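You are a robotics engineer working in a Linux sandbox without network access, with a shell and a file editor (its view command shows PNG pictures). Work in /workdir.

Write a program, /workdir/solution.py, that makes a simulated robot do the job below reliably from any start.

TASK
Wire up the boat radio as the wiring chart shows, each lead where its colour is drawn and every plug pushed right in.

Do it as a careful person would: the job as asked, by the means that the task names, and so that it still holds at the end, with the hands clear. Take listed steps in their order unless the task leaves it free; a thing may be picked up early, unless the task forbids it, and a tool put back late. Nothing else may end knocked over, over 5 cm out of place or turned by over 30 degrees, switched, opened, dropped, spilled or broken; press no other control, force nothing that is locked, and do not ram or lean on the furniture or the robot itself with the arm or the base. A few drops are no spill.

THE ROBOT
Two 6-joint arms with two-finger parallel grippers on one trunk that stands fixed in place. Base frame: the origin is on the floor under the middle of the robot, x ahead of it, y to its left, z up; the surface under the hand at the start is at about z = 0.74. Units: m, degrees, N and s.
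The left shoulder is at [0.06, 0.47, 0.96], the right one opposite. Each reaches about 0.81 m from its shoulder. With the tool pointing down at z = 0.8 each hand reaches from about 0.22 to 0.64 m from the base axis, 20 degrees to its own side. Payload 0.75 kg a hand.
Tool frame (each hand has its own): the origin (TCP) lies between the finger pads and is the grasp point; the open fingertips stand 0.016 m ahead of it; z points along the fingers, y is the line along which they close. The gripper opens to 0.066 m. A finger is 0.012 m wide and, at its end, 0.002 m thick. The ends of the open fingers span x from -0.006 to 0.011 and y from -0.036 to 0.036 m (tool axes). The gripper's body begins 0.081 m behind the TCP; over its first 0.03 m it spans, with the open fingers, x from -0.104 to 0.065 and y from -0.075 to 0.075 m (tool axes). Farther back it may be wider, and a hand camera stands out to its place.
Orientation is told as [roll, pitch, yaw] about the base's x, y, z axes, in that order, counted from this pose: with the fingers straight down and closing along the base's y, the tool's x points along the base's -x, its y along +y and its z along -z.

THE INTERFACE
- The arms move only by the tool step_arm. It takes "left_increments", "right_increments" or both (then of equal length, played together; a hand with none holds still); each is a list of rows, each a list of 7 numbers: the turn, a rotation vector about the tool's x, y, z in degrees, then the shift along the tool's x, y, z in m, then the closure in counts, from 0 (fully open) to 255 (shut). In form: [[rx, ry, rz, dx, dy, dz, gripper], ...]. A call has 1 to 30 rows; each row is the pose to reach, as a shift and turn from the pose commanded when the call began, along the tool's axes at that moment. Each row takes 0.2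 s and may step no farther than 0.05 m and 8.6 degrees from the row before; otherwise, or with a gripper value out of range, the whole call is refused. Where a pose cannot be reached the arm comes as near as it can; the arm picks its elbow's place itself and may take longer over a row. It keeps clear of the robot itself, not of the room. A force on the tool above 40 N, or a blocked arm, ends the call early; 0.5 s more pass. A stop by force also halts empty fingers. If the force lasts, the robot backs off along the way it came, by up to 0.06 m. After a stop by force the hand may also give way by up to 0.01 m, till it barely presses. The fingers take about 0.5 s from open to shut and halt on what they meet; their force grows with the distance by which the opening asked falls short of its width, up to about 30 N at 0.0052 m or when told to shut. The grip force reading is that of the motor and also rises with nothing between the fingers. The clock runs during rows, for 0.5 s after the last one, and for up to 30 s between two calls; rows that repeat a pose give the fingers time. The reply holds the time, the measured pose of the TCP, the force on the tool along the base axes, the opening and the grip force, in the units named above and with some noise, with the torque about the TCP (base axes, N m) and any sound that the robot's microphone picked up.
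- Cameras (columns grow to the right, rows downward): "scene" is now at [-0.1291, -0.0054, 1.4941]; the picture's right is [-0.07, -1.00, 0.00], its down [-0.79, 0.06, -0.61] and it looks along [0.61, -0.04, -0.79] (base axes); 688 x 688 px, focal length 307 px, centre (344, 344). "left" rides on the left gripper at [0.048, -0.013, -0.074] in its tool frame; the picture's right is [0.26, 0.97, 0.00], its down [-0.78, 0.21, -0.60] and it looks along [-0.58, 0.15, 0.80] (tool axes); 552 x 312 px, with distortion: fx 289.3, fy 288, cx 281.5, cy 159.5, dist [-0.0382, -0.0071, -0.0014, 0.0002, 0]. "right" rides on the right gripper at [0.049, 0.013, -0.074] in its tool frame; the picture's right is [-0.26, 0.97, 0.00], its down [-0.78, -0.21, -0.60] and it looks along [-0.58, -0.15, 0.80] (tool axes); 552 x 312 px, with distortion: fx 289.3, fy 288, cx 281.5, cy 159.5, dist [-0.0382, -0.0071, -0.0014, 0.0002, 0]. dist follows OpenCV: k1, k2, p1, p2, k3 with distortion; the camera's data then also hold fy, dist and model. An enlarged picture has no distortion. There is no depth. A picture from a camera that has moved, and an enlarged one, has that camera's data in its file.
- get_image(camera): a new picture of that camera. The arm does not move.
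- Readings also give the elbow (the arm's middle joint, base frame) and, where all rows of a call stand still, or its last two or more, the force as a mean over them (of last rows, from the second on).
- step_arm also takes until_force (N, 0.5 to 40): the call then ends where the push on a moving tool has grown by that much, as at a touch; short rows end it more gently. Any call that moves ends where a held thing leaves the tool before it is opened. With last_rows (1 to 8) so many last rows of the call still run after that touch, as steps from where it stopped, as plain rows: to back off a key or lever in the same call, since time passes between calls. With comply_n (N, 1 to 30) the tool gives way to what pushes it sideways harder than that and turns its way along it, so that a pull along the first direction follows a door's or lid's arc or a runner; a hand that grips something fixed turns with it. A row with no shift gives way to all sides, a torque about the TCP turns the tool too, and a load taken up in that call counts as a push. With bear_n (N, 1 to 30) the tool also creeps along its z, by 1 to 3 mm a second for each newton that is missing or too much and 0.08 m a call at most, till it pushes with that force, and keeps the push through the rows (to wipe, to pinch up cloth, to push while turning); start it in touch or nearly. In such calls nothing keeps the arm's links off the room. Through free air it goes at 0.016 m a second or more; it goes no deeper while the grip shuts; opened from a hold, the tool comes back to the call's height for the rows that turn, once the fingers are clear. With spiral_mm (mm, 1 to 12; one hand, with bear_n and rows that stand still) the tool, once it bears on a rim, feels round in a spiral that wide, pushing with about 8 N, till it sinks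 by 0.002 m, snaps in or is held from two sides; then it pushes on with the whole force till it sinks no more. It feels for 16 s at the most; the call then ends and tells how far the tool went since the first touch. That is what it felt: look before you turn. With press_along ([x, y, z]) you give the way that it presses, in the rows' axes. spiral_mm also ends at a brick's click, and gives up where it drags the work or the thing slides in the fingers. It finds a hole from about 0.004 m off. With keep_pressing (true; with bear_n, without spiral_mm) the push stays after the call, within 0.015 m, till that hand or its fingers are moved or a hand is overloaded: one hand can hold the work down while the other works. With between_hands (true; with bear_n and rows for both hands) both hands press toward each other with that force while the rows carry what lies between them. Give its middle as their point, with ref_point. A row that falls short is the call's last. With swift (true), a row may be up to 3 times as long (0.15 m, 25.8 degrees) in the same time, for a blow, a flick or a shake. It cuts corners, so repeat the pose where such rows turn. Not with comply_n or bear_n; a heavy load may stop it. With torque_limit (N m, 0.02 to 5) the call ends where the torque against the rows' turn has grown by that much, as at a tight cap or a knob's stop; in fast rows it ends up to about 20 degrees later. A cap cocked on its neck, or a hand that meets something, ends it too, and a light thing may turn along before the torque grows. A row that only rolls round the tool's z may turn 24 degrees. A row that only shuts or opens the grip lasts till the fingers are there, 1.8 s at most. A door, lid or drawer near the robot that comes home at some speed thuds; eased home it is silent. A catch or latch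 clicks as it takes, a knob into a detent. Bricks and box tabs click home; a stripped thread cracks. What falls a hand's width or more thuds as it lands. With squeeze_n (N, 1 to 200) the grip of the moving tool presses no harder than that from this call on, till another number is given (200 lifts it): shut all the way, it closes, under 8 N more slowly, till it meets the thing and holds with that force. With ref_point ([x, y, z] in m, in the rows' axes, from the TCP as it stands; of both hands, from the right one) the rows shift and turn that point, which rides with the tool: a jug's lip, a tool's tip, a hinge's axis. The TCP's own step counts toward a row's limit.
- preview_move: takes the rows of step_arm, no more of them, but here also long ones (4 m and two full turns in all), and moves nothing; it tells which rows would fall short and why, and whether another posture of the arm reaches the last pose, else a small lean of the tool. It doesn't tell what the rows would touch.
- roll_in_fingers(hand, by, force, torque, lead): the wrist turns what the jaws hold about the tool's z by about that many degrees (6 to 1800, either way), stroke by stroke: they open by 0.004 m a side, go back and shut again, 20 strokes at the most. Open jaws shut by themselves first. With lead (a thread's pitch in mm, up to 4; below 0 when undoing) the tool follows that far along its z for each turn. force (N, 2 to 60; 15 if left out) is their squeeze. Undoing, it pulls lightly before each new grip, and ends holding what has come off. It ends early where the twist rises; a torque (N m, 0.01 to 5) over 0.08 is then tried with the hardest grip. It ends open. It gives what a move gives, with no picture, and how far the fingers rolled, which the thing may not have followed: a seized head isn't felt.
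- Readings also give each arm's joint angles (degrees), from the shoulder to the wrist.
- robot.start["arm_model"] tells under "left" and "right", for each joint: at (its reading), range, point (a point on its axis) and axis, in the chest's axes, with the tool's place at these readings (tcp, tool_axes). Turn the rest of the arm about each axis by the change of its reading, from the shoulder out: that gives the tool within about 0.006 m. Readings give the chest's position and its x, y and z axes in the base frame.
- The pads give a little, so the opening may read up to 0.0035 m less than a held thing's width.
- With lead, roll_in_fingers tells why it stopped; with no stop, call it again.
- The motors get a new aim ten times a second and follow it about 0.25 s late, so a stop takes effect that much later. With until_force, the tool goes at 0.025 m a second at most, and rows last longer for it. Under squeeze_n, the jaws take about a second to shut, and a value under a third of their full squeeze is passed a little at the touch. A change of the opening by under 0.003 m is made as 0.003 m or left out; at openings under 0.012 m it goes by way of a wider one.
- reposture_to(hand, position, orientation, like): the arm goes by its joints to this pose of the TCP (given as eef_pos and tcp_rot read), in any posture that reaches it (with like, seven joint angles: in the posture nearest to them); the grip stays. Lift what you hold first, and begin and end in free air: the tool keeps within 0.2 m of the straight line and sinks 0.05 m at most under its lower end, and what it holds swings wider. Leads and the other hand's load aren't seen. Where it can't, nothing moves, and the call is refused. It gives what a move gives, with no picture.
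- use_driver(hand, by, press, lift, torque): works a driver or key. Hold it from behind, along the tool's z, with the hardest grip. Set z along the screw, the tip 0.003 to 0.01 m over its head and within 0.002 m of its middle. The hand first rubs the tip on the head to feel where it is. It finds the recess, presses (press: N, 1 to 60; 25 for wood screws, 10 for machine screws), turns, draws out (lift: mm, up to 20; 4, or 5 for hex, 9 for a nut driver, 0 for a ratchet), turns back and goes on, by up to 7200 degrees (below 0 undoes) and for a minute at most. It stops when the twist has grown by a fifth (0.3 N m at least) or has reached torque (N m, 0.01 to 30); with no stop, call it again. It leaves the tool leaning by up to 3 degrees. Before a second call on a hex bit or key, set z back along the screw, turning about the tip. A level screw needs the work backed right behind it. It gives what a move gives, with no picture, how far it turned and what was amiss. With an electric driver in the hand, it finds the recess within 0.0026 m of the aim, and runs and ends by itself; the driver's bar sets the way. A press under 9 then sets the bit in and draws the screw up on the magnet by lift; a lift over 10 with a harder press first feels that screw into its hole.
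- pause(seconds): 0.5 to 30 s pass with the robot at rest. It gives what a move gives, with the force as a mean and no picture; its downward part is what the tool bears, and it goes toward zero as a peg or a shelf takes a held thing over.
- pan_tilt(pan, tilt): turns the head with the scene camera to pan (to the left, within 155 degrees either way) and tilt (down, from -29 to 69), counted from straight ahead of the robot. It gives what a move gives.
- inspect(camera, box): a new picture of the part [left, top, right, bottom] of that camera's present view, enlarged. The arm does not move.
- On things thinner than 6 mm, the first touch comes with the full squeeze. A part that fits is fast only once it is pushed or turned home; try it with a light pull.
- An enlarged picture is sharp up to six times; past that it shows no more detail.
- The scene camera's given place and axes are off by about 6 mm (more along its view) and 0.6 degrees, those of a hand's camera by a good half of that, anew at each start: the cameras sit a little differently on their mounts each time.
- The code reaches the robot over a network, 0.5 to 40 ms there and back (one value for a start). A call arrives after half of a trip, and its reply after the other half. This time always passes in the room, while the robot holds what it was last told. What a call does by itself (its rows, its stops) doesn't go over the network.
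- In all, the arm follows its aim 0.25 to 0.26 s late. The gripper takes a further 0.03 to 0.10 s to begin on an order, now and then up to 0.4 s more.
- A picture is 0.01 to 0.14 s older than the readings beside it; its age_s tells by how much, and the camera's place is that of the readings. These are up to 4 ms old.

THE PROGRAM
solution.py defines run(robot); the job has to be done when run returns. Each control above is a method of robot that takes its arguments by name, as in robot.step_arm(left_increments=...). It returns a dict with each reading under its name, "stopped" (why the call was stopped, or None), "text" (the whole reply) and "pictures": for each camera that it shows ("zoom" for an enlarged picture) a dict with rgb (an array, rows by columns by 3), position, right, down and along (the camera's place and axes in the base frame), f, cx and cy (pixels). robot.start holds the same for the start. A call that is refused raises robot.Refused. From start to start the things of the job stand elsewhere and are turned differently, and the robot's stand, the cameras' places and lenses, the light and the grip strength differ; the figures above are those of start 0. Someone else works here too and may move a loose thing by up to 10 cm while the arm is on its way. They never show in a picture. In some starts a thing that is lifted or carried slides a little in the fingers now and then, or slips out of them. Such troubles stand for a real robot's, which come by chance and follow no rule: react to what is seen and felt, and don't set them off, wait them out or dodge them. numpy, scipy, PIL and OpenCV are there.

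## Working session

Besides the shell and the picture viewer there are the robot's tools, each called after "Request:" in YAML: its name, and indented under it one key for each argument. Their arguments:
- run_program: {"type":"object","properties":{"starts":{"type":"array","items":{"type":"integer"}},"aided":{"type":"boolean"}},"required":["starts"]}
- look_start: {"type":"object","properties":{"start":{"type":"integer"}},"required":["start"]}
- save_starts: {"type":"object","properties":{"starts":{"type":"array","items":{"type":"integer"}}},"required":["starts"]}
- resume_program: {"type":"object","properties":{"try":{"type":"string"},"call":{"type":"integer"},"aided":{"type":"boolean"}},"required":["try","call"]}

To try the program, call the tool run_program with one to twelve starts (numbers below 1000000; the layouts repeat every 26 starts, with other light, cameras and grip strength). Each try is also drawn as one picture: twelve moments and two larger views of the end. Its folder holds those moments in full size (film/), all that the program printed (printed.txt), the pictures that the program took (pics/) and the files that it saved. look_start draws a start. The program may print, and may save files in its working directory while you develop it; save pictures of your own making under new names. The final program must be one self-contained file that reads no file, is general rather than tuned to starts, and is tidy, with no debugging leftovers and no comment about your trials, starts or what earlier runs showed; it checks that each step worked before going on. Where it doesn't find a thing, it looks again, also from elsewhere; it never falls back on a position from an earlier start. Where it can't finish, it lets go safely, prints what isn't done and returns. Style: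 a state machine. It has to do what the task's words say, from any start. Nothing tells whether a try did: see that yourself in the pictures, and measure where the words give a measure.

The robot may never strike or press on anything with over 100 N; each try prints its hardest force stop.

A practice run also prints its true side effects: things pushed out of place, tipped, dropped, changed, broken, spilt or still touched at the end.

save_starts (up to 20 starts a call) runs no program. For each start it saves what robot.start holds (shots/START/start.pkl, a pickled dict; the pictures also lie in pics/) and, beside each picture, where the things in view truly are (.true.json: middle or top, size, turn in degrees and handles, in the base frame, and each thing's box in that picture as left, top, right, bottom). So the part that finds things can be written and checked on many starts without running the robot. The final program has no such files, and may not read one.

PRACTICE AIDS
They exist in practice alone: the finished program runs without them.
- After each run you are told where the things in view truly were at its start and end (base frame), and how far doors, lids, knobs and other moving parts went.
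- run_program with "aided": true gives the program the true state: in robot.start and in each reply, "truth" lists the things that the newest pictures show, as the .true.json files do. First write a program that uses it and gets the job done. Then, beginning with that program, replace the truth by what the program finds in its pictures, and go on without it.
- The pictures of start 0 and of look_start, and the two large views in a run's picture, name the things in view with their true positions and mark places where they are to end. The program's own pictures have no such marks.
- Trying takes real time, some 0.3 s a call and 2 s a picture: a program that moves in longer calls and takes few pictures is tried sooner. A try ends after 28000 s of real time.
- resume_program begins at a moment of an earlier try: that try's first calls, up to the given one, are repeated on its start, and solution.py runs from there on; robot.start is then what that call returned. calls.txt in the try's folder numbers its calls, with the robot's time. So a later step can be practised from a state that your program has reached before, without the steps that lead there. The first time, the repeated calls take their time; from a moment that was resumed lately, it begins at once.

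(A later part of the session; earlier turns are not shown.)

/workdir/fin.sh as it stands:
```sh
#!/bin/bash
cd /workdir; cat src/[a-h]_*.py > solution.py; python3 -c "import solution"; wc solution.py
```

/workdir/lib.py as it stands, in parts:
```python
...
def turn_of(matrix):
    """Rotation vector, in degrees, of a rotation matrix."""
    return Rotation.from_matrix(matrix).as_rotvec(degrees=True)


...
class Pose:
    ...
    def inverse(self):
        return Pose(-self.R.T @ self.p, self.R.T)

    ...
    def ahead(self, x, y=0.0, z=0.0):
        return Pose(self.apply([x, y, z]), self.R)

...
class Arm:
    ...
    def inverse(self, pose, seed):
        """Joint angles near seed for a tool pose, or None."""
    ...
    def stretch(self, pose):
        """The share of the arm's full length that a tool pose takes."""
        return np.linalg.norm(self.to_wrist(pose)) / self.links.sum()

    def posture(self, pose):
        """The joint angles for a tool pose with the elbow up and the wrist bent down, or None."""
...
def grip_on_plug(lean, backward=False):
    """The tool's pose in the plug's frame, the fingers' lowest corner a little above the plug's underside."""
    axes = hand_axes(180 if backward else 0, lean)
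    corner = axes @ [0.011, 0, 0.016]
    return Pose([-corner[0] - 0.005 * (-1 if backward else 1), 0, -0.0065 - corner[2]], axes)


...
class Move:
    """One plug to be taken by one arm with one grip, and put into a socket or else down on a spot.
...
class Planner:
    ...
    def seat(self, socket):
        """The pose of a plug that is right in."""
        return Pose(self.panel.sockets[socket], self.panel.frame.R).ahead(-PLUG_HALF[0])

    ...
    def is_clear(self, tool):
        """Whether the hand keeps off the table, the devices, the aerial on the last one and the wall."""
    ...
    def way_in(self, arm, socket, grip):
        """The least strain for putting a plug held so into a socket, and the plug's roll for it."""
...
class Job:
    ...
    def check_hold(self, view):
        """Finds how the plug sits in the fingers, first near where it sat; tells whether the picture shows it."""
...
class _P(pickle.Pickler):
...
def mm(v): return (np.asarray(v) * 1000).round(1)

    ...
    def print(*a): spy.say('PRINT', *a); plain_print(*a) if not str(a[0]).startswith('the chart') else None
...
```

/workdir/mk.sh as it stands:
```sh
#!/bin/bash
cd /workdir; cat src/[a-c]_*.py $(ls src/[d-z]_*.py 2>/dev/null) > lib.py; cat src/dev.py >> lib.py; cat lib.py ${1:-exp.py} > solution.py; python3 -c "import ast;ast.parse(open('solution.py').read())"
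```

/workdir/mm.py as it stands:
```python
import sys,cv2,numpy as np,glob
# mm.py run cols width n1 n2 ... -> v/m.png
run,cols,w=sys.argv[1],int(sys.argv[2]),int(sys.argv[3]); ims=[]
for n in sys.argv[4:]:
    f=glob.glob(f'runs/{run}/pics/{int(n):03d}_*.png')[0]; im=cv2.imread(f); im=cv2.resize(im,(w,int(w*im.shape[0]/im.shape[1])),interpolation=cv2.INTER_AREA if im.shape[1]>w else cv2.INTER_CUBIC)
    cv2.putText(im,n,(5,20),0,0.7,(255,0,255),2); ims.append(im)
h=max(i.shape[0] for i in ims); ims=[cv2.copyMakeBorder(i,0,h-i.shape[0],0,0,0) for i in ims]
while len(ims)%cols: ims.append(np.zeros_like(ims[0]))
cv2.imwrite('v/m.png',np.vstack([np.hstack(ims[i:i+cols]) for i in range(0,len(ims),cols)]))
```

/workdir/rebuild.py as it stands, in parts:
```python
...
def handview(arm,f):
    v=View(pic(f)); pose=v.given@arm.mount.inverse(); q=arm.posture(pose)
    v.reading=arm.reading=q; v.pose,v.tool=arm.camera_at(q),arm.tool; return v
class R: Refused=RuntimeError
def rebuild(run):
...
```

Request:
run_program:
  starts: [91095,91149,91129,91021,91075,91000,91108,91034,91142,91014,91054,91088]

```text
start 91095: the program ran to its end; ended at 1159 s after 715 calls; force stops 0; side effects: none; picture: runs/054_start91095/film.png
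truly, at the start (base frame, m): yellow radio lead middle [0.294, -0.045, 0.744]; yellow radio plug middle [0.41, -0.014, 0.748], turned -98.0 degrees; yellow radio plug middle [0.395, -0.109, 0.748], turned -98.0 degrees; red radio lead middle [0.365, 0.106, 0.743]; red radio plug middle [0.477, 0.148, 0.748], turned -93.0 degrees; red radio plug middle [0.472, 0.053, 0.748], turned -93.0 degrees; green radio lead middle [0.296, 0.239, 0.743]; green radio plug middle [0.401, 0.297, 0.748], turned -85.0 degrees; green radio plug middle [0.41, 0.202, 0.748], turned -85.0 degrees; white radio lead middle [0.277, -0.356, 0.743]; white radio plug middle [0.395, -0.334, 0.748], turned -103.0 degrees; white radio plug middle [0.373, -0.428, 0.748], turned -103.0 degrees; blue radio lead middle [0.349, -0.091, 0.743]; blue radio plug middle [0.468, -0.078, 0.748], turned -107.0 degrees; blue radio plug middle [0.44, -0.169, 0.748], turned -107.0 degrees
truly, at the end (base frame, m): yellow radio lead middle [0.398, 0.245, 0.771]; yellow radio plug middle [0.505, 0.19, 0.78], turned -90.0 degrees; yellow radio plug middle [0.505, 0.295, 0.78], turned 90.0 degrees; red radio lead middle [0.397, 0.076, 0.771]; red radio plug middle [0.505, 0.028, 0.78], turned -90.0 degrees; red radio plug middle [0.505, 0.12, 0.78], turned 90.0 degrees; green radio lead middle [0.406, -0.121, 0.76]; green radio plug middle [0.505, -0.024, 0.78], turned -90.0 degrees; green radio plug middle [0.505, -0.225, 0.78], turned -85.0 degrees; white radio lead middle [0.415, -0.2, 0.765]; white radio plug middle [0.505, -0.325, 0.78], turned 90.0 degrees; white radio plug middle [0.505, -0.076, 0.78], turned 90.0 degrees; blue radio lead middle [0.429, -0.274, 0.762]; blue radio plug middle [0.505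, -0.128, 0.78], turned -90.0 degrees; blue radio plug middle [0.505, -0.42, 0.78], turned -90.0 degrees
the chart shows, from left to right: yellow, yellow, red, red, green, white, blue, green, white, blue
take: the red plug is not in the fingers (they are 0.0038 m apart)
done: all ten plugs are right in

start 91149: the program ran to its end; ended at 999 s after 620 calls; force stops 0; side effects: none; picture: runs/054_start91149/film.png
truly, at the start (base frame, m): yellow radio lead middle [0.349, 0.108, 0.751]; yellow radio plug middle [0.468, 0.105, 0.748], turned -117.0 degrees; yellow radio plug middle [0.424, 0.02, 0.748], turned -117.0 degrees; red radio lead middle [0.255, 0.116, 0.744]; red radio plug middle [0.373, 0.141, 0.748], turned -101.0 degrees; red radio plug middle [0.352, 0.047, 0.748], turned -101.0 degrees; green radio lead middle [0.259, 0.139, 0.743]; green radio plug middle [0.357, 0.199, 0.748], turned -84.0 degrees; green radio plug middle [0.378, 0.104, 0.748], turned -84.0 degrees; white radio lead middle [0.304, -0.287, 0.743]; white radio plug middle [0.402, -0.218, 0.748], turned -79.0 degrees; white radio plug middle [0.421, -0.313, 0.748], turned -79.0 degrees; blue radio lead middle [0.255, -0.102, 0.743]; blue radio plug middle [0.372, -0.076, 0.748], turned -101.0 degrees; blue radio plug middle [0.353, -0.17, 0.748], turned -101.0 degrees
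truly, at the end (base frame, m): yellow radio lead middle [0.4, 0.237, 0.763]; yellow radio plug middle [0.505, 0.295, 0.78], turned -90.0 degrees; yellow radio plug middle [0.505, 0.19, 0.78], turned -90.0 degrees; red radio lead middle [0.397, 0.073, 0.76]; red radio plug middle [0.505, 0.12, 0.78], turned -90.0 degrees; red radio plug middle [0.505, 0.028, 0.78], turned -90.0 degrees; green radio lead middle [0.406, -0.125, 0.763]; green radio plug middle [0.505, -0.225, 0.78], turned 90.0 degrees; green radio plug middle [0.505, -0.024, 0.78], turned 90.0 degrees; white radio lead middle [0.416, -0.2, 0.759]; white radio plug middle [0.505, -0.076, 0.78], turned -90.0 degrees; white radio plug middle [0.505, -0.325, 0.78], turned -90.0 degrees; blue radio lead middle [0.429, -0.274, 0.765]; blue radio plug middle [0.505, -0.128, 0.78], turned -90.0 degrees; blue radio plug middle [0.505, -0.42, 0.78], turned -90.0 degrees
the chart shows, from left to right: yellow, yellow, red, red, green, white, blue, green, white, blue
done: all ten plugs are right in

start 91129: the program ran to its end; ended at 1125 s after 698 calls; force stops 0; side effects: none; picture: runs/054_start91129/film.png
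truly, at the start (base frame, m): yellow radio lead middle [0.273, -0.009, 0.743]; yellow radio plug middle [0.392, 0.009, 0.748], turned -105.0 degrees; yellow radio plug middle [0.367, -0.084, 0.748], turned -105.0 degrees; red radio lead middle [0.34, 0.108, 0.743]; red radio plug middle [0.435, 0.181, 0.748], turned -76.0 degrees; red radio plug middle [0.458, 0.088, 0.748], turned -76.0 degrees; green radio lead middle [0.25, 0.254, 0.743]; green radio plug middle [0.354, 0.313, 0.748], turned -84.0 degrees; green radio plug middle [0.364, 0.218, 0.748], turned -84.0 degrees; white radio lead middle [0.367, -0.42, 0.743]; white radio plug middle [0.481, -0.383, 0.748], turned -95.0 degrees; white radio plug middle [0.472, -0.479, 0.748], turned -95.0 degrees; blue radio lead middle [0.279, -0.161, 0.743]; blue radio plug middle [0.397, -0.14, 0.748], turned -104.0 degrees; blue radio plug middle [0.374, -0.234, 0.748], turned -104.0 degrees
truly, at the end (base frame, m): yellow radio lead middle [0.398, 0.242, 0.76]; yellow radio plug middle [0.505, 0.295, 0.78], turned -90.0 degrees; yellow radio plug middle [0.505, 0.19, 0.78], turned -90.0 degrees; red radio lead middle [0.397, 0.075, 0.76]; red radio plug middle [0.505, 0.12, 0.78], turned -90.0 degrees; red radio plug middle [0.505, 0.028, 0.78], turned -90.0 degrees; green radio lead middle [0.409, -0.13, 0.769]; green radio plug middle [0.505, -0.225, 0.78], turned 105.0 degrees; green radio plug middle [0.505, -0.024, 0.78], turned -90.0 degrees; white radio lead middle [0.416, -0.206, 0.777]; white radio plug middle [0.505, -0.325, 0.78], turned 90.0 degrees; white radio plug middle [0.505, -0.076, 0.78], turned -90.0 degrees; blue radio lead middle [0.43, -0.274, 0.761]; blue radio plug middle [0.505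, -0.128, 0.78], turned -90.0 degrees; blue radio plug middle [0.505, -0.42, 0.78], turned -90.0 degrees
the chart shows, from left to right: yellow, yellow, red, red, green, white, blue, green, white, blue
done: all ten plugs are right in

start 91021: the program ran to its end; ended at 1133 s after 708 calls; force stops 0; side effects: none; picture: runs/054_start91021/film.png
truly, at the start (base frame, m): yellow radio lead middle [0.284, -0.04, 0.744]; yellow radio plug middle [0.392, 0.009, 0.748], turned -89.0 degrees; yellow radio plug middle [0.396, -0.089, 0.748], turned -90.0 degrees; red radio lead middle [0.275, 0.148, 0.744]; red radio plug middle [0.397, 0.155, 0.748], turned -111.0 degrees; red radio plug middle [0.359, 0.065, 0.748], turned -110.0 degrees; green radio lead middle [0.343, 0.224, 0.743]; green radio plug middle [0.416, 0.324, 0.748], turned -58.0 degrees; green radio plug middle [0.458, 0.237, 0.748], turned -59.0 degrees; white radio lead middle [0.264, -0.308, 0.743]; white radio plug middle [0.349, -0.223, 0.748], turned -69.0 degrees; white radio plug middle [0.384, -0.312, 0.748], turned -69.0 degrees; blue radio lead middle [0.299, -0.041, 0.744]; blue radio plug middle [0.419, -0.046, 0.748], turned -117.0 degrees; blue radio plug middle [0.376, -0.133, 0.748], turned -115.0 degrees; wiring chart middle [0.751, -0.002, 0.948], turned -88.0 degrees
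truly, at the end (base frame, m): yellow radio lead middle [0.397, 0.241, 0.767]; yellow radio plug middle [0.505, 0.19, 0.78], turned 99.0 degrees; yellow radio plug middle [0.505, 0.295, 0.78], turned 90.0 degrees; red radio lead middle [0.397, 0.074, 0.76]; red radio plug middle [0.505, 0.12, 0.78], turned -90.0 degrees; red radio plug middle [0.505, 0.028, 0.78], turned -90.0 degrees; green radio lead middle [0.406, -0.124, 0.758]; green radio plug middle [0.505, -0.024, 0.78], turned -90.0 degrees; green radio plug middle [0.505, -0.225, 0.78], turned -90.0 degrees; white radio lead middle [0.414, -0.2, 0.762]; white radio plug middle [0.505, -0.076, 0.78], turned -90.0 degrees; white radio plug middle [0.505, -0.325, 0.78], turned -90.0 degrees; blue radio lead middle [0.429, -0.274, 0.765]; blue radio plug middle [0.505, -0.128, 0.78], turned -90.0 degrees; blue radio plug middle [0.505, -0.42, 0.78], turned -90.0 degrees
the chart shows, from left to right: yellow, yellow, red, red, green, white, blue, green, white, blue
done: all ten plugs are right in

start 91075: the program ran to its end; ended at 1255 s after 779 calls; force stops 0; side effects: none; picture: runs/054_start91075/film.png
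truly, at the start (base frame, m): yellow radio lead middle [0.343, 0.203, 0.744]; yellow radio plug middle [0.468, 0.199, 0.748], turned -114.0 degrees; yellow radio plug middle [0.416, 0.114, 0.748], turned -111.0 degrees; red radio lead middle [0.356, 0.216, 0.743]; red radio plug middle [0.464, 0.261, 0.748], turned -94.0 degrees; red radio plug middle [0.466, 0.164, 0.748], turned -90.0 degrees; green radio lead middle [0.308, 0.362, 0.743]; green radio plug middle [0.414, 0.418, 0.748], turned -86.0 degrees; green radio plug middle [0.421, 0.322, 0.748], turned -86.0 degrees; white radio lead middle [0.358, -0.314, 0.743]; white radio plug middle [0.471, -0.273, 0.748], turned -94.0 degrees; white radio plug middle [0.464, -0.369, 0.748], turned -94.0 degrees; blue radio lead middle [0.299, -0.04, 0.743]; blue radio plug middle [0.419, -0.052, 0.748], turned -119.0 degrees; blue radio plug middle [0.372, -0.136, 0.748], turned -119.0 degrees
truly, at the end (base frame, m): yellow radio lead middle [0.398, 0.345, 0.77]; yellow radio plug middle [0.505, 0.29, 0.78], turned -90.0 degrees; yellow radio plug middle [0.505, 0.395, 0.78], turned 90.0 degrees; red radio lead middle [0.397, 0.173, 0.76]; red radio plug middle [0.505, 0.22, 0.78], turned -90.0 degrees; red radio plug middle [0.505, 0.128, 0.78], turned -90.0 degrees; green radio lead middle [0.409, -0.029, 0.77]; green radio plug middle [0.505, -0.125, 0.78], turned 119.0 degrees; green radio plug middle [0.505, 0.076, 0.78], turned -90.0 degrees; white radio lead middle [0.416, -0.107, 0.781]; white radio plug middle [0.505, 0.024, 0.78], turned 90.0 degrees; white radio plug middle [0.505, -0.225, 0.78], turned -90.0 degrees; blue radio lead middle [0.429, -0.176, 0.771]; blue radio plug middle [0.505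, -0.32, 0.78], turned 90.0 degrees; blue radio plug middle [0.505, -0.028, 0.78], turned -90.0 degrees
the chart shows, from left to right: yellow, yellow, red, red, green, white, blue, green, white, blue
line_up: the yellow plug sits badly in the fingers
line_up: the red plug sits badly in the fingers
line_up: the yellow plug sits badly in the fingers
done: all ten plugs are right in

start 91000: the program ran to its end; ended at 1038 s after 646 calls; force stops 0; side effects: none; picture: runs/054_start91000/film.png
truly, at the start (base frame, m): yellow radio lead middle [0.356, -0.187, 0.751]; yellow radio plug middle [0.45, -0.119, 0.748], turned -76.0 degrees; yellow radio plug middle [0.473, -0.212, 0.748], turned -76.0 degrees; red radio lead middle [0.321, 0.059, 0.743]; red radio plug middle [0.44, 0.043, 0.748], turned -122.0 degrees; red radio plug middle [0.39, -0.039, 0.748], turned -122.0 degrees; green radio lead middle [0.363, 0.349, 0.743]; green radio plug middle [0.481, 0.373, 0.748], turned -102.0 degrees; green radio plug middle [0.461, 0.279, 0.748], turned -102.0 degrees; white radio lead middle [0.365, -0.393, 0.743]; white radio plug middle [0.485, -0.392, 0.748], turned -113.0 degrees; white radio plug middle [0.448, -0.48, 0.748], turned -113.0 degrees; blue radio lead middle [0.261, -0.165, 0.743]; blue radio plug middle [0.375, -0.128, 0.748], turned -96.0 degrees; blue radio plug middle [0.365, -0.224, 0.748], turned -96.0 degrees
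truly, at the end (base frame, m): yellow radio lead middle [0.399, 0.246, 0.772]; yellow radio plug middle [0.505, 0.19, 0.78], turned -90.0 degrees; yellow radio plug middle [0.505, 0.295, 0.78], turned 90.0 degrees; red radio lead middle [0.403, 0.074, 0.775]; red radio plug middle [0.505, 0.028, 0.78], turned -90.0 degrees; red radio plug middle [0.505, 0.12, 0.78], turned 80.0 degrees; green radio lead middle [0.407, -0.129, 0.765]; green radio plug middle [0.505, -0.024, 0.78], turned 90.0 degrees; green radio plug middle [0.505, -0.225, 0.78], turned -90.0 degrees; white radio lead middle [0.415, -0.2, 0.761]; white radio plug middle [0.505, -0.076, 0.78], turned -90.0 degrees; white radio plug middle [0.505, -0.325, 0.78], turned -90.0 degrees; blue radio lead middle [0.431, -0.274, 0.76]; blue radio plug middle [0.505, -0.128, 0.78], turned -90.0 degrees; blue radio plug middle [0.505, -0.42, 0.78], turned -90.0 degrees
the chart shows, from left to right: yellow, yellow, red, red, green, white, blue, green, white, blue
done: all ten plugs are right in

start 91108: the program ran to its end; ended at 1029 s after 642 calls; force stops 0; side effects: none; picture: runs/054_start91108/film.png
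truly, at the start (base frame, m): yellow radio lead middle [0.337, -0.058, 0.743]; yellow radio plug middle [0.453, -0.025, 0.748], turned -98.0 degrees; yellow radio plug middle [0.44, -0.12, 0.748], turned -98.0 degrees; red radio lead middle [0.248, 0.068, 0.743]; red radio plug middle [0.34, 0.145, 0.748], turned -73.0 degrees; red radio plug middle [0.367, 0.053, 0.748], turned -73.0 degrees; green radio lead middle [0.35, 0.287, 0.743]; green radio plug middle [0.468, 0.307, 0.748], turned -104.0 degrees; green radio plug middle [0.445, 0.213, 0.748], turned -104.0 degrees; white radio lead middle [0.297, -0.395, 0.743]; white radio plug middle [0.387, -0.316, 0.748], turned -72.0 degrees; white radio plug middle [0.416, -0.408, 0.748], turned -72.0 degrees; blue radio lead middle [0.339, -0.248, 0.743]; blue radio plug middle [0.423, -0.163, 0.748], turned -69.0 degrees; blue radio plug middle [0.458, -0.253, 0.748], turned -69.0 degrees
truly, at the end (base frame, m): yellow radio lead middle [0.398, 0.243, 0.772]; yellow radio plug middle [0.505, 0.19, 0.78], turned -90.0 degrees; yellow radio plug middle [0.505, 0.295, 0.78], turned 90.0 degrees; red radio lead middle [0.397, 0.071, 0.763]; red radio plug middle [0.505, 0.12, 0.78], turned -98.0 degrees; red radio plug middle [0.505, 0.028, 0.78], turned -90.0 degrees; green radio lead middle [0.406, -0.123, 0.758]; green radio plug middle [0.505, -0.024, 0.78], turned -90.0 degrees; green radio plug middle [0.505, -0.225, 0.78], turned -90.0 degrees; white radio lead middle [0.415, -0.201, 0.763]; white radio plug middle [0.505, -0.325, 0.78], turned 90.0 degrees; white radio plug middle [0.505, -0.076, 0.78], turned 90.0 degrees; blue radio lead middle [0.43, -0.275, 0.761]; blue radio plug middle [0.505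, -0.128, 0.78], turned -90.0 degrees; blue radio plug middle [0.505, -0.42, 0.78], turned -90.0 degrees
the chart shows, from left to right: yellow, yellow, red, red, green, white, blue, green, white, blue
done: all ten plugs are right in

start 91034: the program ran to its end; ended at 1137 s after 701 calls; force stops 0; side effects: none; picture: runs/054_start91034/film.png
truly, at the start (base frame, m): yellow radio lead middle [0.305, -0.086, 0.743]; yellow radio plug middle [0.387, 0.001, 0.748], turned -66.0 degrees; yellow radio plug middle [0.425, -0.087, 0.748], turned -66.0 degrees; red radio lead middle [0.347, 0.069, 0.743]; red radio plug middle [0.456, 0.119, 0.748], turned -89.0 degrees; red radio plug middle [0.458, 0.023, 0.748], turned -89.0 degrees; green radio lead middle [0.297, 0.351, 0.743]; green radio plug middle [0.414, 0.321, 0.748], turned -128.0 degrees; green radio plug middle [0.355, 0.246, 0.748], turned -128.0 degrees; white radio lead middle [0.356, -0.368, 0.743]; white radio plug middle [0.45, -0.295, 0.748], turned -76.0 degrees; white radio plug middle [0.474, -0.388, 0.748], turned -76.0 degrees; blue radio lead middle [0.257, -0.251, 0.743]; blue radio plug middle [0.324, -0.152, 0.748], turned -58.0 degrees; blue radio plug middle [0.375, -0.233, 0.748], turned -58.0 degrees
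truly, at the end (base frame, m): yellow radio lead middle [0.403, 0.247, 0.776]; yellow radio plug middle [0.505, 0.19, 0.78], turned -90.0 degrees; yellow radio plug middle [0.505, 0.295, 0.78], turned -75.0 degrees; red radio lead middle [0.397, 0.073, 0.76]; red radio plug middle [0.505, 0.12, 0.78], turned -90.0 degrees; red radio plug middle [0.505, 0.028, 0.78], turned -89.0 degrees; green radio lead middle [0.406, -0.124, 0.759]; green radio plug middle [0.505, -0.024, 0.78], turned -90.0 degrees; green radio plug middle [0.505, -0.225, 0.78], turned -90.0 degrees; white radio lead middle [0.414, -0.2, 0.763]; white radio plug middle [0.505, -0.076, 0.78], turned -90.0 degrees; white radio plug middle [0.505, -0.325, 0.78], turned -90.0 degrees; blue radio lead middle [0.43, -0.276, 0.781]; blue radio plug middle [0.505, -0.42, 0.78], turned 90.0 degrees; blue radio plug middle [0.505, -0.128, 0.78], turned -90.0 degrees
the chart shows, from left to right: yellow, yellow, red, red, green, white, blue, green, white, blue
done: all ten plugs are right in

start 91142: the program ran to its end; ended at 1154 s after 722 calls; force stops 0; side effects: none; picture: runs/054_start91142/film.png
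truly, at the start (base frame, m): yellow radio lead middle [0.306, 0.0, 0.744]; yellow radio plug middle [0.423, 0.021, 0.748], turned -104.0 degrees; yellow radio plug middle [0.404, -0.07, 0.748], turned -102.0 degrees; red radio lead middle [0.295, 0.046, 0.744]; red radio plug middle [0.356, 0.15, 0.748], turned -51.0 degrees; red radio plug middle [0.408, 0.077, 0.748], turned -53.0 degrees; green radio lead middle [0.288, 0.312, 0.743]; green radio plug middle [0.403, 0.347, 0.748], turned -97.0 degrees; green radio plug middle [0.391, 0.251, 0.748], turned -97.0 degrees; white radio lead middle [0.292, -0.275, 0.744]; white radio plug middle [0.393, -0.211, 0.748], turned -83.0 degrees; white radio plug middle [0.408, -0.306, 0.748], turned -81.0 degrees; blue radio lead middle [0.344, -0.186, 0.743]; blue radio plug middle [0.448, -0.126, 0.748], turned -83.0 degrees; blue radio plug middle [0.459, -0.221, 0.748], turned -84.0 degrees; wiring chart middle [0.798, -0.116, 0.948], turned -89.0 degrees
truly, at the end (base frame, m): yellow radio lead middle [0.397, 0.241, 0.76]; yellow radio plug middle [0.505, 0.295, 0.78], turned -90.0 degrees; yellow radio plug middle [0.505, 0.19, 0.78], turned -90.0 degrees; red radio lead middle [0.397, 0.075, 0.76]; red radio plug middle [0.505, 0.12, 0.78], turned -90.0 degrees; red radio plug middle [0.505, 0.028, 0.78], turned -90.0 degrees; green radio lead middle [0.416, -0.139, 0.769]; green radio plug middle [0.505, -0.225, 0.78], turned 100.0 degrees; green radio plug middle [0.505, -0.024, 0.78], turned -90.0 degrees; white radio lead middle [0.413, -0.195, 0.779]; white radio plug middle [0.505, -0.076, 0.78], turned -90.0 degrees; white radio plug middle [0.505, -0.325, 0.78], turned -90.0 degrees; blue radio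 lead middle [0.43, -0.274, 0.761]; blue radio plug middle [0.505, -0.128, 0.78], turned -90.0 degrees; blue radio plug middle [0.505, -0.42, 0.78], turned -90.0 degrees
the chart shows, from left to right: yellow, yellow, red, red, green, white, blue, green, white, blue
done: all ten plugs are right in

start 91014: the program ran to its end; ended at 1096 s after 698 calls; force stops 0; side effects: none; picture: runs/054_start91014/film.png
truly, at the start (base frame, m): yellow radio lead middle [0.296, -0.067, 0.743]; yellow radio plug middle [0.383, 0.015, 0.748], turned -70.0 degrees; yellow radio plug middle [0.416, -0.075, 0.748], turned -70.0 degrees; red radio lead middle [0.341, -0.001, 0.744]; red radio plug middle [0.435, 0.072, 0.748], turned -75.0 degrees; red radio plug middle [0.459, -0.021, 0.748], turned -75.0 degrees; green radio lead middle [0.372, 0.332, 0.743]; green radio plug middle [0.492, 0.331, 0.748], turned -114.0 degrees; green radio plug middle [0.452, 0.243, 0.748], turned -114.0 degrees; white radio lead middle [0.396, -0.487, 0.743]; white radio plug middle [0.476, -0.398, 0.748], turned -65.0 degrees; white radio plug middle [0.516, -0.485, 0.748], turned -65.0 degrees; blue radio lead middle [0.297, -0.209, 0.743]; blue radio plug middle [0.384, -0.126, 0.748], turned -70.0 degrees; blue radio plug middle [0.417, -0.216, 0.748], turned -70.0 degrees
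truly, at the end (base frame, m): yellow radio lead middle [0.398, 0.243, 0.76]; yellow radio plug middle [0.505, 0.295, 0.78], turned -90.0 degrees; yellow radio plug middle [0.505, 0.19, 0.78], turned -90.0 degrees; red radio lead middle [0.397, 0.075, 0.764]; red radio plug middle [0.505, 0.028, 0.78], turned 90.0 degrees; red radio plug middle [0.505, 0.12, 0.78], turned 90.0 degrees; green radio lead middle [0.406, -0.124, 0.762]; green radio plug middle [0.505, -0.225, 0.78], turned 90.0 degrees; green radio plug middle [0.505, -0.024, 0.78], turned 90.0 degrees; white radio lead middle [0.418, -0.203, 0.766]; white radio plug middle [0.505, -0.325, 0.78], turned 93.0 degrees; white radio plug middle [0.505, -0.076, 0.78], turned -90.0 degrees; blue radio lead middle [0.431, -0.274, 0.76]; blue radio plug middle [0.505, -0.128, 0.78], turned -90.0 degrees; blue radio plug middle [0.505, -0.42, 0.78], turned -90.0 degrees
the chart shows, from left to right: yellow, yellow, red, red, green, white, blue, green, white, blue
take: the right arm was stopped: a pose is out of reach
done: all ten plugs are right in

start 91054: the program ran to its end; ended at 1186 s after 731 calls; force stops 0; side effects: none; picture: runs/054_start91054/film.png
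truly, at the start (base frame, m): yellow radio lead middle [0.296, -0.089, 0.745]; yellow radio plug middle [0.367, 0.011, 0.748], turned -62.0 degrees; yellow radio plug middle [0.411, -0.075, 0.748], turned -57.0 degrees; red radio lead middle [0.282, 0.094, 0.743]; red radio plug middle [0.365, 0.181, 0.748], turned -67.0 degrees; red radio plug middle [0.401, 0.092, 0.748], turned -67.0 degrees; green radio lead middle [0.32, 0.238, 0.743]; green radio plug middle [0.416, 0.281, 0.748], turned -78.0 degrees; green radio plug middle [0.436, 0.187, 0.748], turned -78.0 degrees; white radio lead middle [0.261, -0.348, 0.743]; white radio plug middle [0.374, -0.309, 0.748], turned -94.0 degrees; white radio plug middle [0.367, -0.404, 0.748], turned -94.0 degrees; blue radio lead middle [0.34, -0.184, 0.744]; blue radio plug middle [0.464, -0.167, 0.748], turned -101.0 degrees; blue radio plug middle [0.428, -0.253, 0.748], turned -102.0 degrees; wiring chart middle [0.769, -0.028, 0.948], turned -110.0 degrees
truly, at the end (base frame, m): yellow radio lead middle [0.398, 0.242, 0.76]; yellow radio plug middle [0.505, 0.295, 0.78], turned -90.0 degrees; yellow radio plug middle [0.505, 0.19, 0.78], turned -90.0 degrees; red radio lead middle [0.397, 0.072, 0.76]; red radio plug middle [0.505, 0.12, 0.78], turned -90.0 degrees; red radio plug middle [0.505, 0.028, 0.78], turned -90.0 degrees; green radio lead middle [0.413, -0.128, 0.764]; green radio plug middle [0.505, -0.225, 0.78], turned 95.0 degrees; green radio plug middle [0.505, -0.024, 0.78], turned -90.0 degrees; white radio lead middle [0.415, -0.2, 0.762]; white radio plug middle [0.505, -0.076, 0.78], turned -90.0 degrees; white radio plug middle [0.505, -0.325, 0.78], turned -90.0 degrees; blue radio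 lead middle [0.432, -0.274, 0.765]; blue radio plug middle [0.505, -0.42, 0.78], turned 90.0 degrees; blue radio plug middle [0.505, -0.128, 0.78], turned -90.0 degrees
the chart shows, from left to right: yellow, yellow, red, red, green, white, blue, green, white, blue
done: all ten plugs are right in

start 91088: the program ran to its end; ended at 1266 s after 778 calls; force stops 0; side effects: none; picture: runs/054_start91088/film.png
truly, at the start (base frame, m): yellow radio lead middle [0.313, -0.06, 0.743]; yellow radio plug middle [0.416, 0.001, 0.748], turned -83.0 degrees; yellow radio plug middle [0.427, -0.094, 0.748], turned -83.0 degrees; red radio lead middle [0.34, 0.141, 0.743]; red radio plug middle [0.458, 0.147, 0.748], turned -108.0 degrees; red radio plug middle [0.428, 0.058, 0.748], turned -111.0 degrees; green radio lead middle [0.355, 0.251, 0.744]; green radio plug middle [0.428, 0.343, 0.748], turned -59.0 degrees; green radio plug middle [0.476, 0.261, 0.748], turned -65.0 degrees; white radio lead middle [0.319, -0.396, 0.743]; white radio plug middle [0.422, -0.335, 0.748], turned -83.0 degrees; white radio plug middle [0.434, -0.43, 0.748], turned -83.0 degrees; blue radio lead middle [0.353, -0.274, 0.743]; blue radio plug middle [0.423, -0.177, 0.748], turned -59.0 degrees; blue radio plug middle [0.472, -0.26, 0.748], turned -59.0 degrees
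truly, at the end (base frame, m): yellow radio lead middle [0.398, 0.245, 0.771]; yellow radio plug middle [0.505, 0.19, 0.78], turned -90.0 degrees; yellow radio plug middle [0.505, 0.295, 0.78], turned 90.0 degrees; red radio lead middle [0.398, 0.076, 0.771]; red radio plug middle [0.505, 0.028, 0.78], turned -90.0 degrees; red radio plug middle [0.505, 0.12, 0.78], turned 90.0 degrees; green radio lead middle [0.406, -0.125, 0.759]; green radio plug middle [0.505, -0.024, 0.78], turned -90.0 degrees; green radio plug middle [0.505, -0.225, 0.78], turned -90.0 degrees; white radio lead middle [0.416, -0.205, 0.768]; white radio plug middle [0.505, -0.325, 0.78], turned 90.0 degrees; white radio plug middle [0.505, -0.076, 0.78], turned -90.0 degrees; blue radio lead middle [0.427, -0.274, 0.768]; blue radio plug middle [0.505, -0.128, 0.78], turned -90.0 degrees; blue radio plug middle [0.505, -0.42, 0.78], turned -90.0 degrees
the chart shows, from left to right: yellow, yellow, red, red, green, white, blue, green, white, blue
done: all ten plugs are right in
```

View /workdir/runs/054_start91075/film.png

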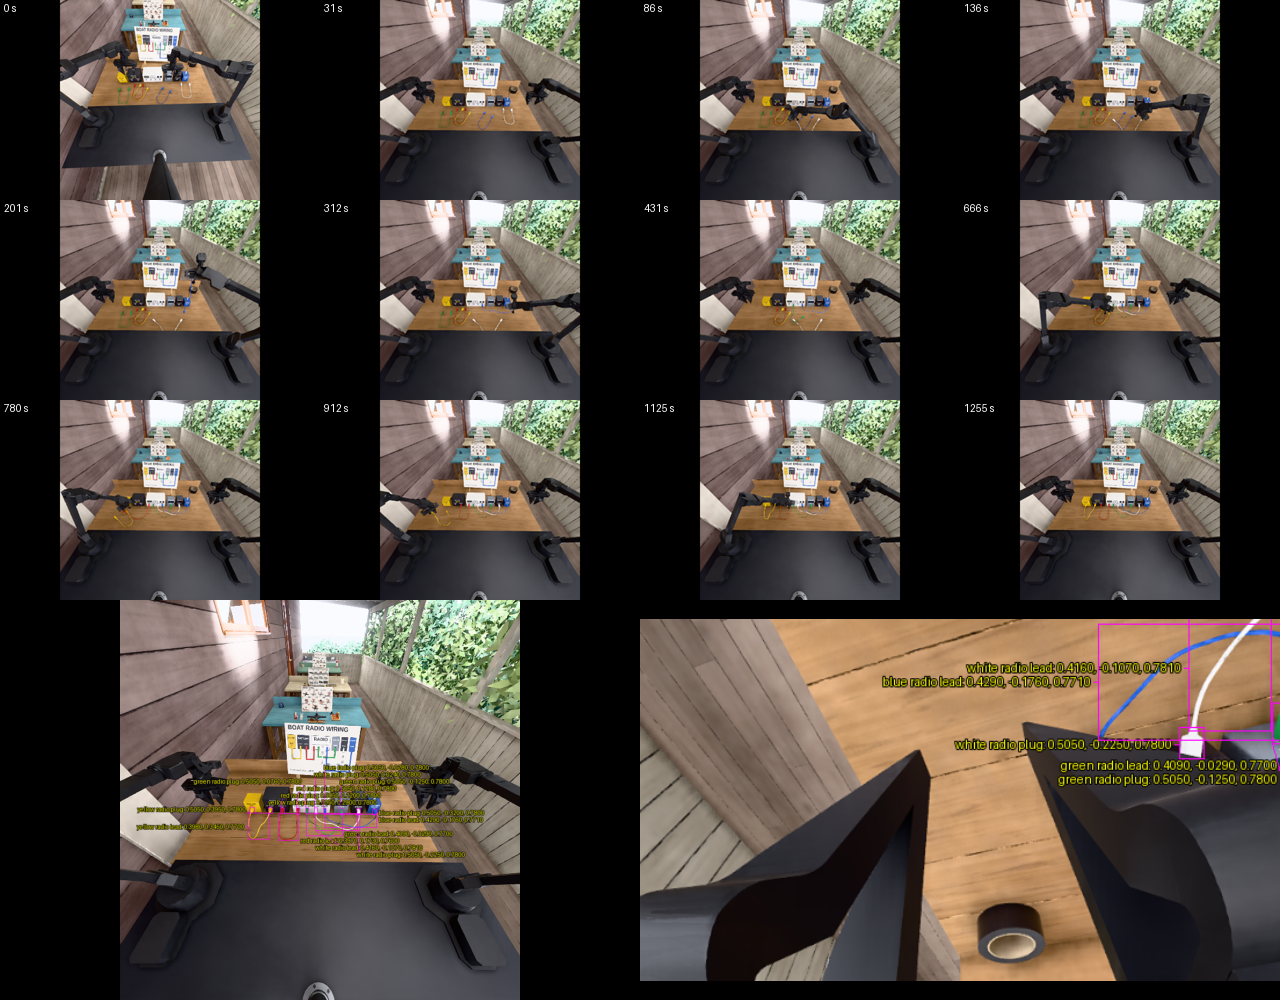

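```bash
cd /workdir; ls runs/054_start91075/pics | grep png | sed 's/.png//; s/_zoom/z/; s/_left/L/; s/_right/R/' | tr '\n' ' '
```

```text
000L 000R 000_scene 002L 006R 009_scene 010z 012_scene 013z 014z 015z 016z 018L 021L 023L 026L 028L 030L 034R 037R 039R 042R 044R 047R 049z 050z 051z 055R 061R 078z 079z 080z 084R 088R 105z 106z 107z 111R 118R 133z 134z 135z 139R 144R 152R 156R 207z 208z 209z 212R 218R 222R 225R 251z 252z 253z 256L 263L 271L 274L 297z 298z 299z 302R 307R 310R 313R 338z 339z 340z 343R 350R 357R 360R 400z 401z 402z 405R 410R 413R 416R 441z 442z 443z 447L 451L 458L 467z 468z 469z 472L 477L 484L 487L 511z 512z 513z 517L 523L 526L 534z 535z 536z 539L 543L 546L 550L 570z 571z 572z 575L 580L 587L 595z 596z 597z 600L 606L 614L 617L 639z 640z 641z 644L 650L 653L 656L 677z 678z 679z 682L 686L 700z 701z 702z 705L 710L 725z 726z 727z 730L 734L 753z 754z 755z 758L 763L 778z 779z 780z 783R 791R 807z 808z 809z 812R 816R 835z 836z 837z 
```

```bash
cd /workdir && python3 mm.py 054_start91075 3 500 451 523 580 458 526 587 477 543 606 484 546 614
```

```text
(no output)
```

View /workdir/v/m.png

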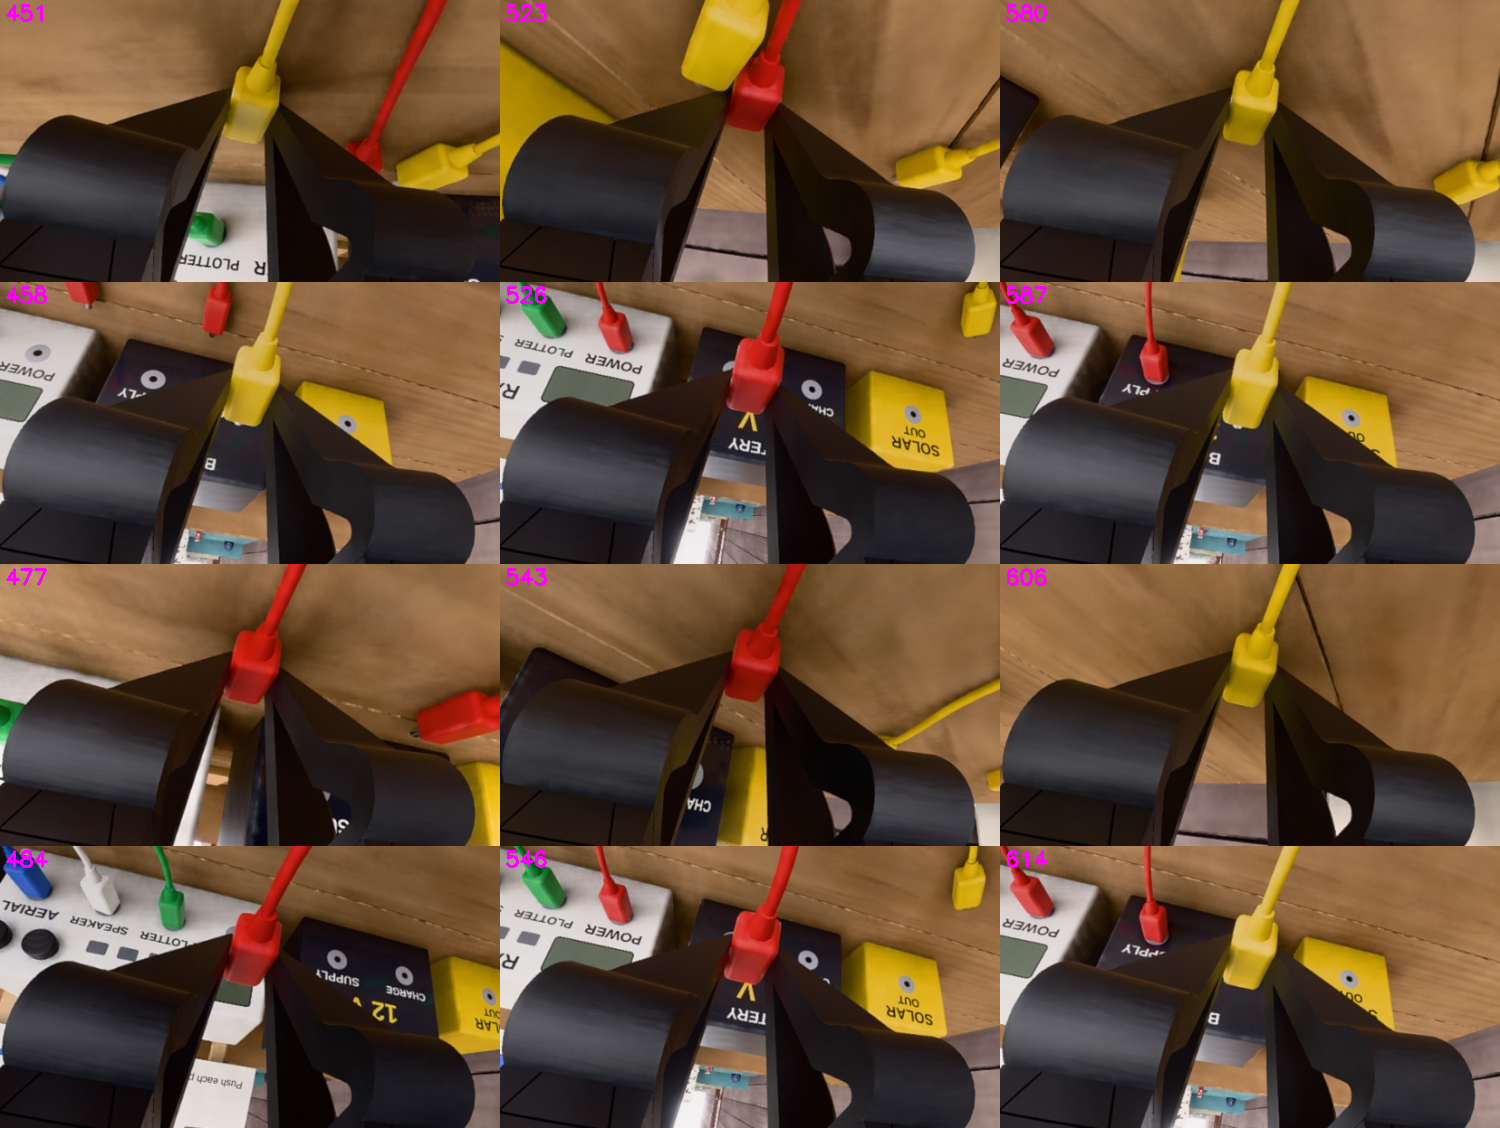

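Request:
save_starts:
  starts: [91075]

```text
shots/91075: start.pkl, pics/000_scene.true.json, pics/000_right.true.json, pics/000_left.true.json
```

```bash
cd /workdir && ./mk.sh && ./fin.sh && cat > t48.py <<'E'
from rebuild import *
import lib
job,surveys=rebuild('054_start91075'); D='/workdir/runs/054_start91075/pics/'; arm=job.arms['left']; P=job.planner
for col,k,ns in (('yellow',1,(451,458)),('red',2,(523,526)),('yellow',1,(580,587)),('yellow',1,(606,614)),('red',2,(543,546))):
    for n in ns:
        v=handview(arm,D+f'{n}_left')
        if n==ns[0]:
            lean=round(np.degrees(np.arccos(-v.tool.R[2,2]))/5)*5; grip=grip_on_plug(lean); job.hold=grip.inverse()
            job.move=Move(0,col,None,arm,grip,socket=k); arm.closure=255; arm.width=0.015
        ok=job.check_hold(v); slid=grip@job.hold; out=[]
        for rise in (0.028,0.07):
            lib.APPROACH_RISE=rise; out.append(P.way_in(arm,k,job.hold.inverse()))
        tool=P.seat(k).ahead(0.001)@job.hold.inverse()
        print(n,col,lean,ok,mm(slid.p),turn_of(slid.R).round(1),out,P.is_clear(tool),round(arm.stretch(tool),3),None if arm.posture(tool) is None else arm.posture(tool).round())
E
python3 t48.py
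```

```text
  1922  12043 100863 solution.py
451 yellow 25 True [-0.8  0.1  0.9] [-0.2 -0.2  0.1] [(0.0, 0), (0.0, 0)] True 0.661 [ 27.  29. 108. -29.  23.  52.]
458 yellow 25 True [-0.9  0.1  0.6] [ 0.1 -3.8  0.3] [(inf, 0), (inf, 0)] False 0.679 [ 26.  30. 106. -20.  27.  42.]
523 red 30 True [-4.   0.3 -1.8] [-0.1  4.5 -0.6] [(0.0, 0), (0.0, 0)] True 0.683 [ 37.  33. 105. -57.  25.  87.]
526 red 30 True [-4.9  0.3 -1.6] [-0.2  2.   0.5] [(inf, 0), (inf, 0)] False 0.693 [ 36.  33. 103. -48.  25.  77.]
580 yellow 25 True [ 0.3 -0.1  1.1] [-0.2  0.2  0.3] [(0.0, 0), (0.0, 0)] True 0.657 [ 27.  29. 109. -30.  22.  53.]
587 yellow 25 True [ 0.3 -0.1  1. ] [-0.1 -4.3  0.5] [(0.0, 0), (0.0, 0)] True 0.68 [ 26.  30. 106. -19.  27.  41.]
606 yellow 25 True [ 1.  -0.2 -0.1] [ 0.1  1.3 -0.5] [(0.0, 0), (0.0, 0)] True 0.651 [ 27.  28. 110. -34.  21.  57.]
614 yellow 25 True [ 1.6 -0.1 -0.3] [0.1 1.  0. ] [(0.0, 0), (0.0, 0)] True 0.651 [ 27.  28. 110. -33.  21.  56.]
543 red 30 True [-1.2 -0.1 -0.4] [-0.6  1.3 -1.5] [(0.0, 0), (0.0, 0)] True 0.696 [ 37.  33. 103. -47.  27.  78.]
546 red 30 True [-1.2  0.1 -0.6] [-0.5 -1.1 -0.8] [(0.0, 0), (0.0, 0)] True 0.705 [ 36.  33. 102. -40.  28.  70.]
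```

```bash
cd /workdir && md5sum solution.py && python3 -c "
print([93600+l+26*(l%5) for l in (1,3,5,6,7,9,11,13,15,16,18,20)], 93600%26)"
```

```text
ea7649d8073a0e4b1e59d3117980569c  solution.py
[93627, 93681, 93605, 93632, 93659, 93713, 93637, 93691, 93615, 93642, 93696, 93620] 0
```

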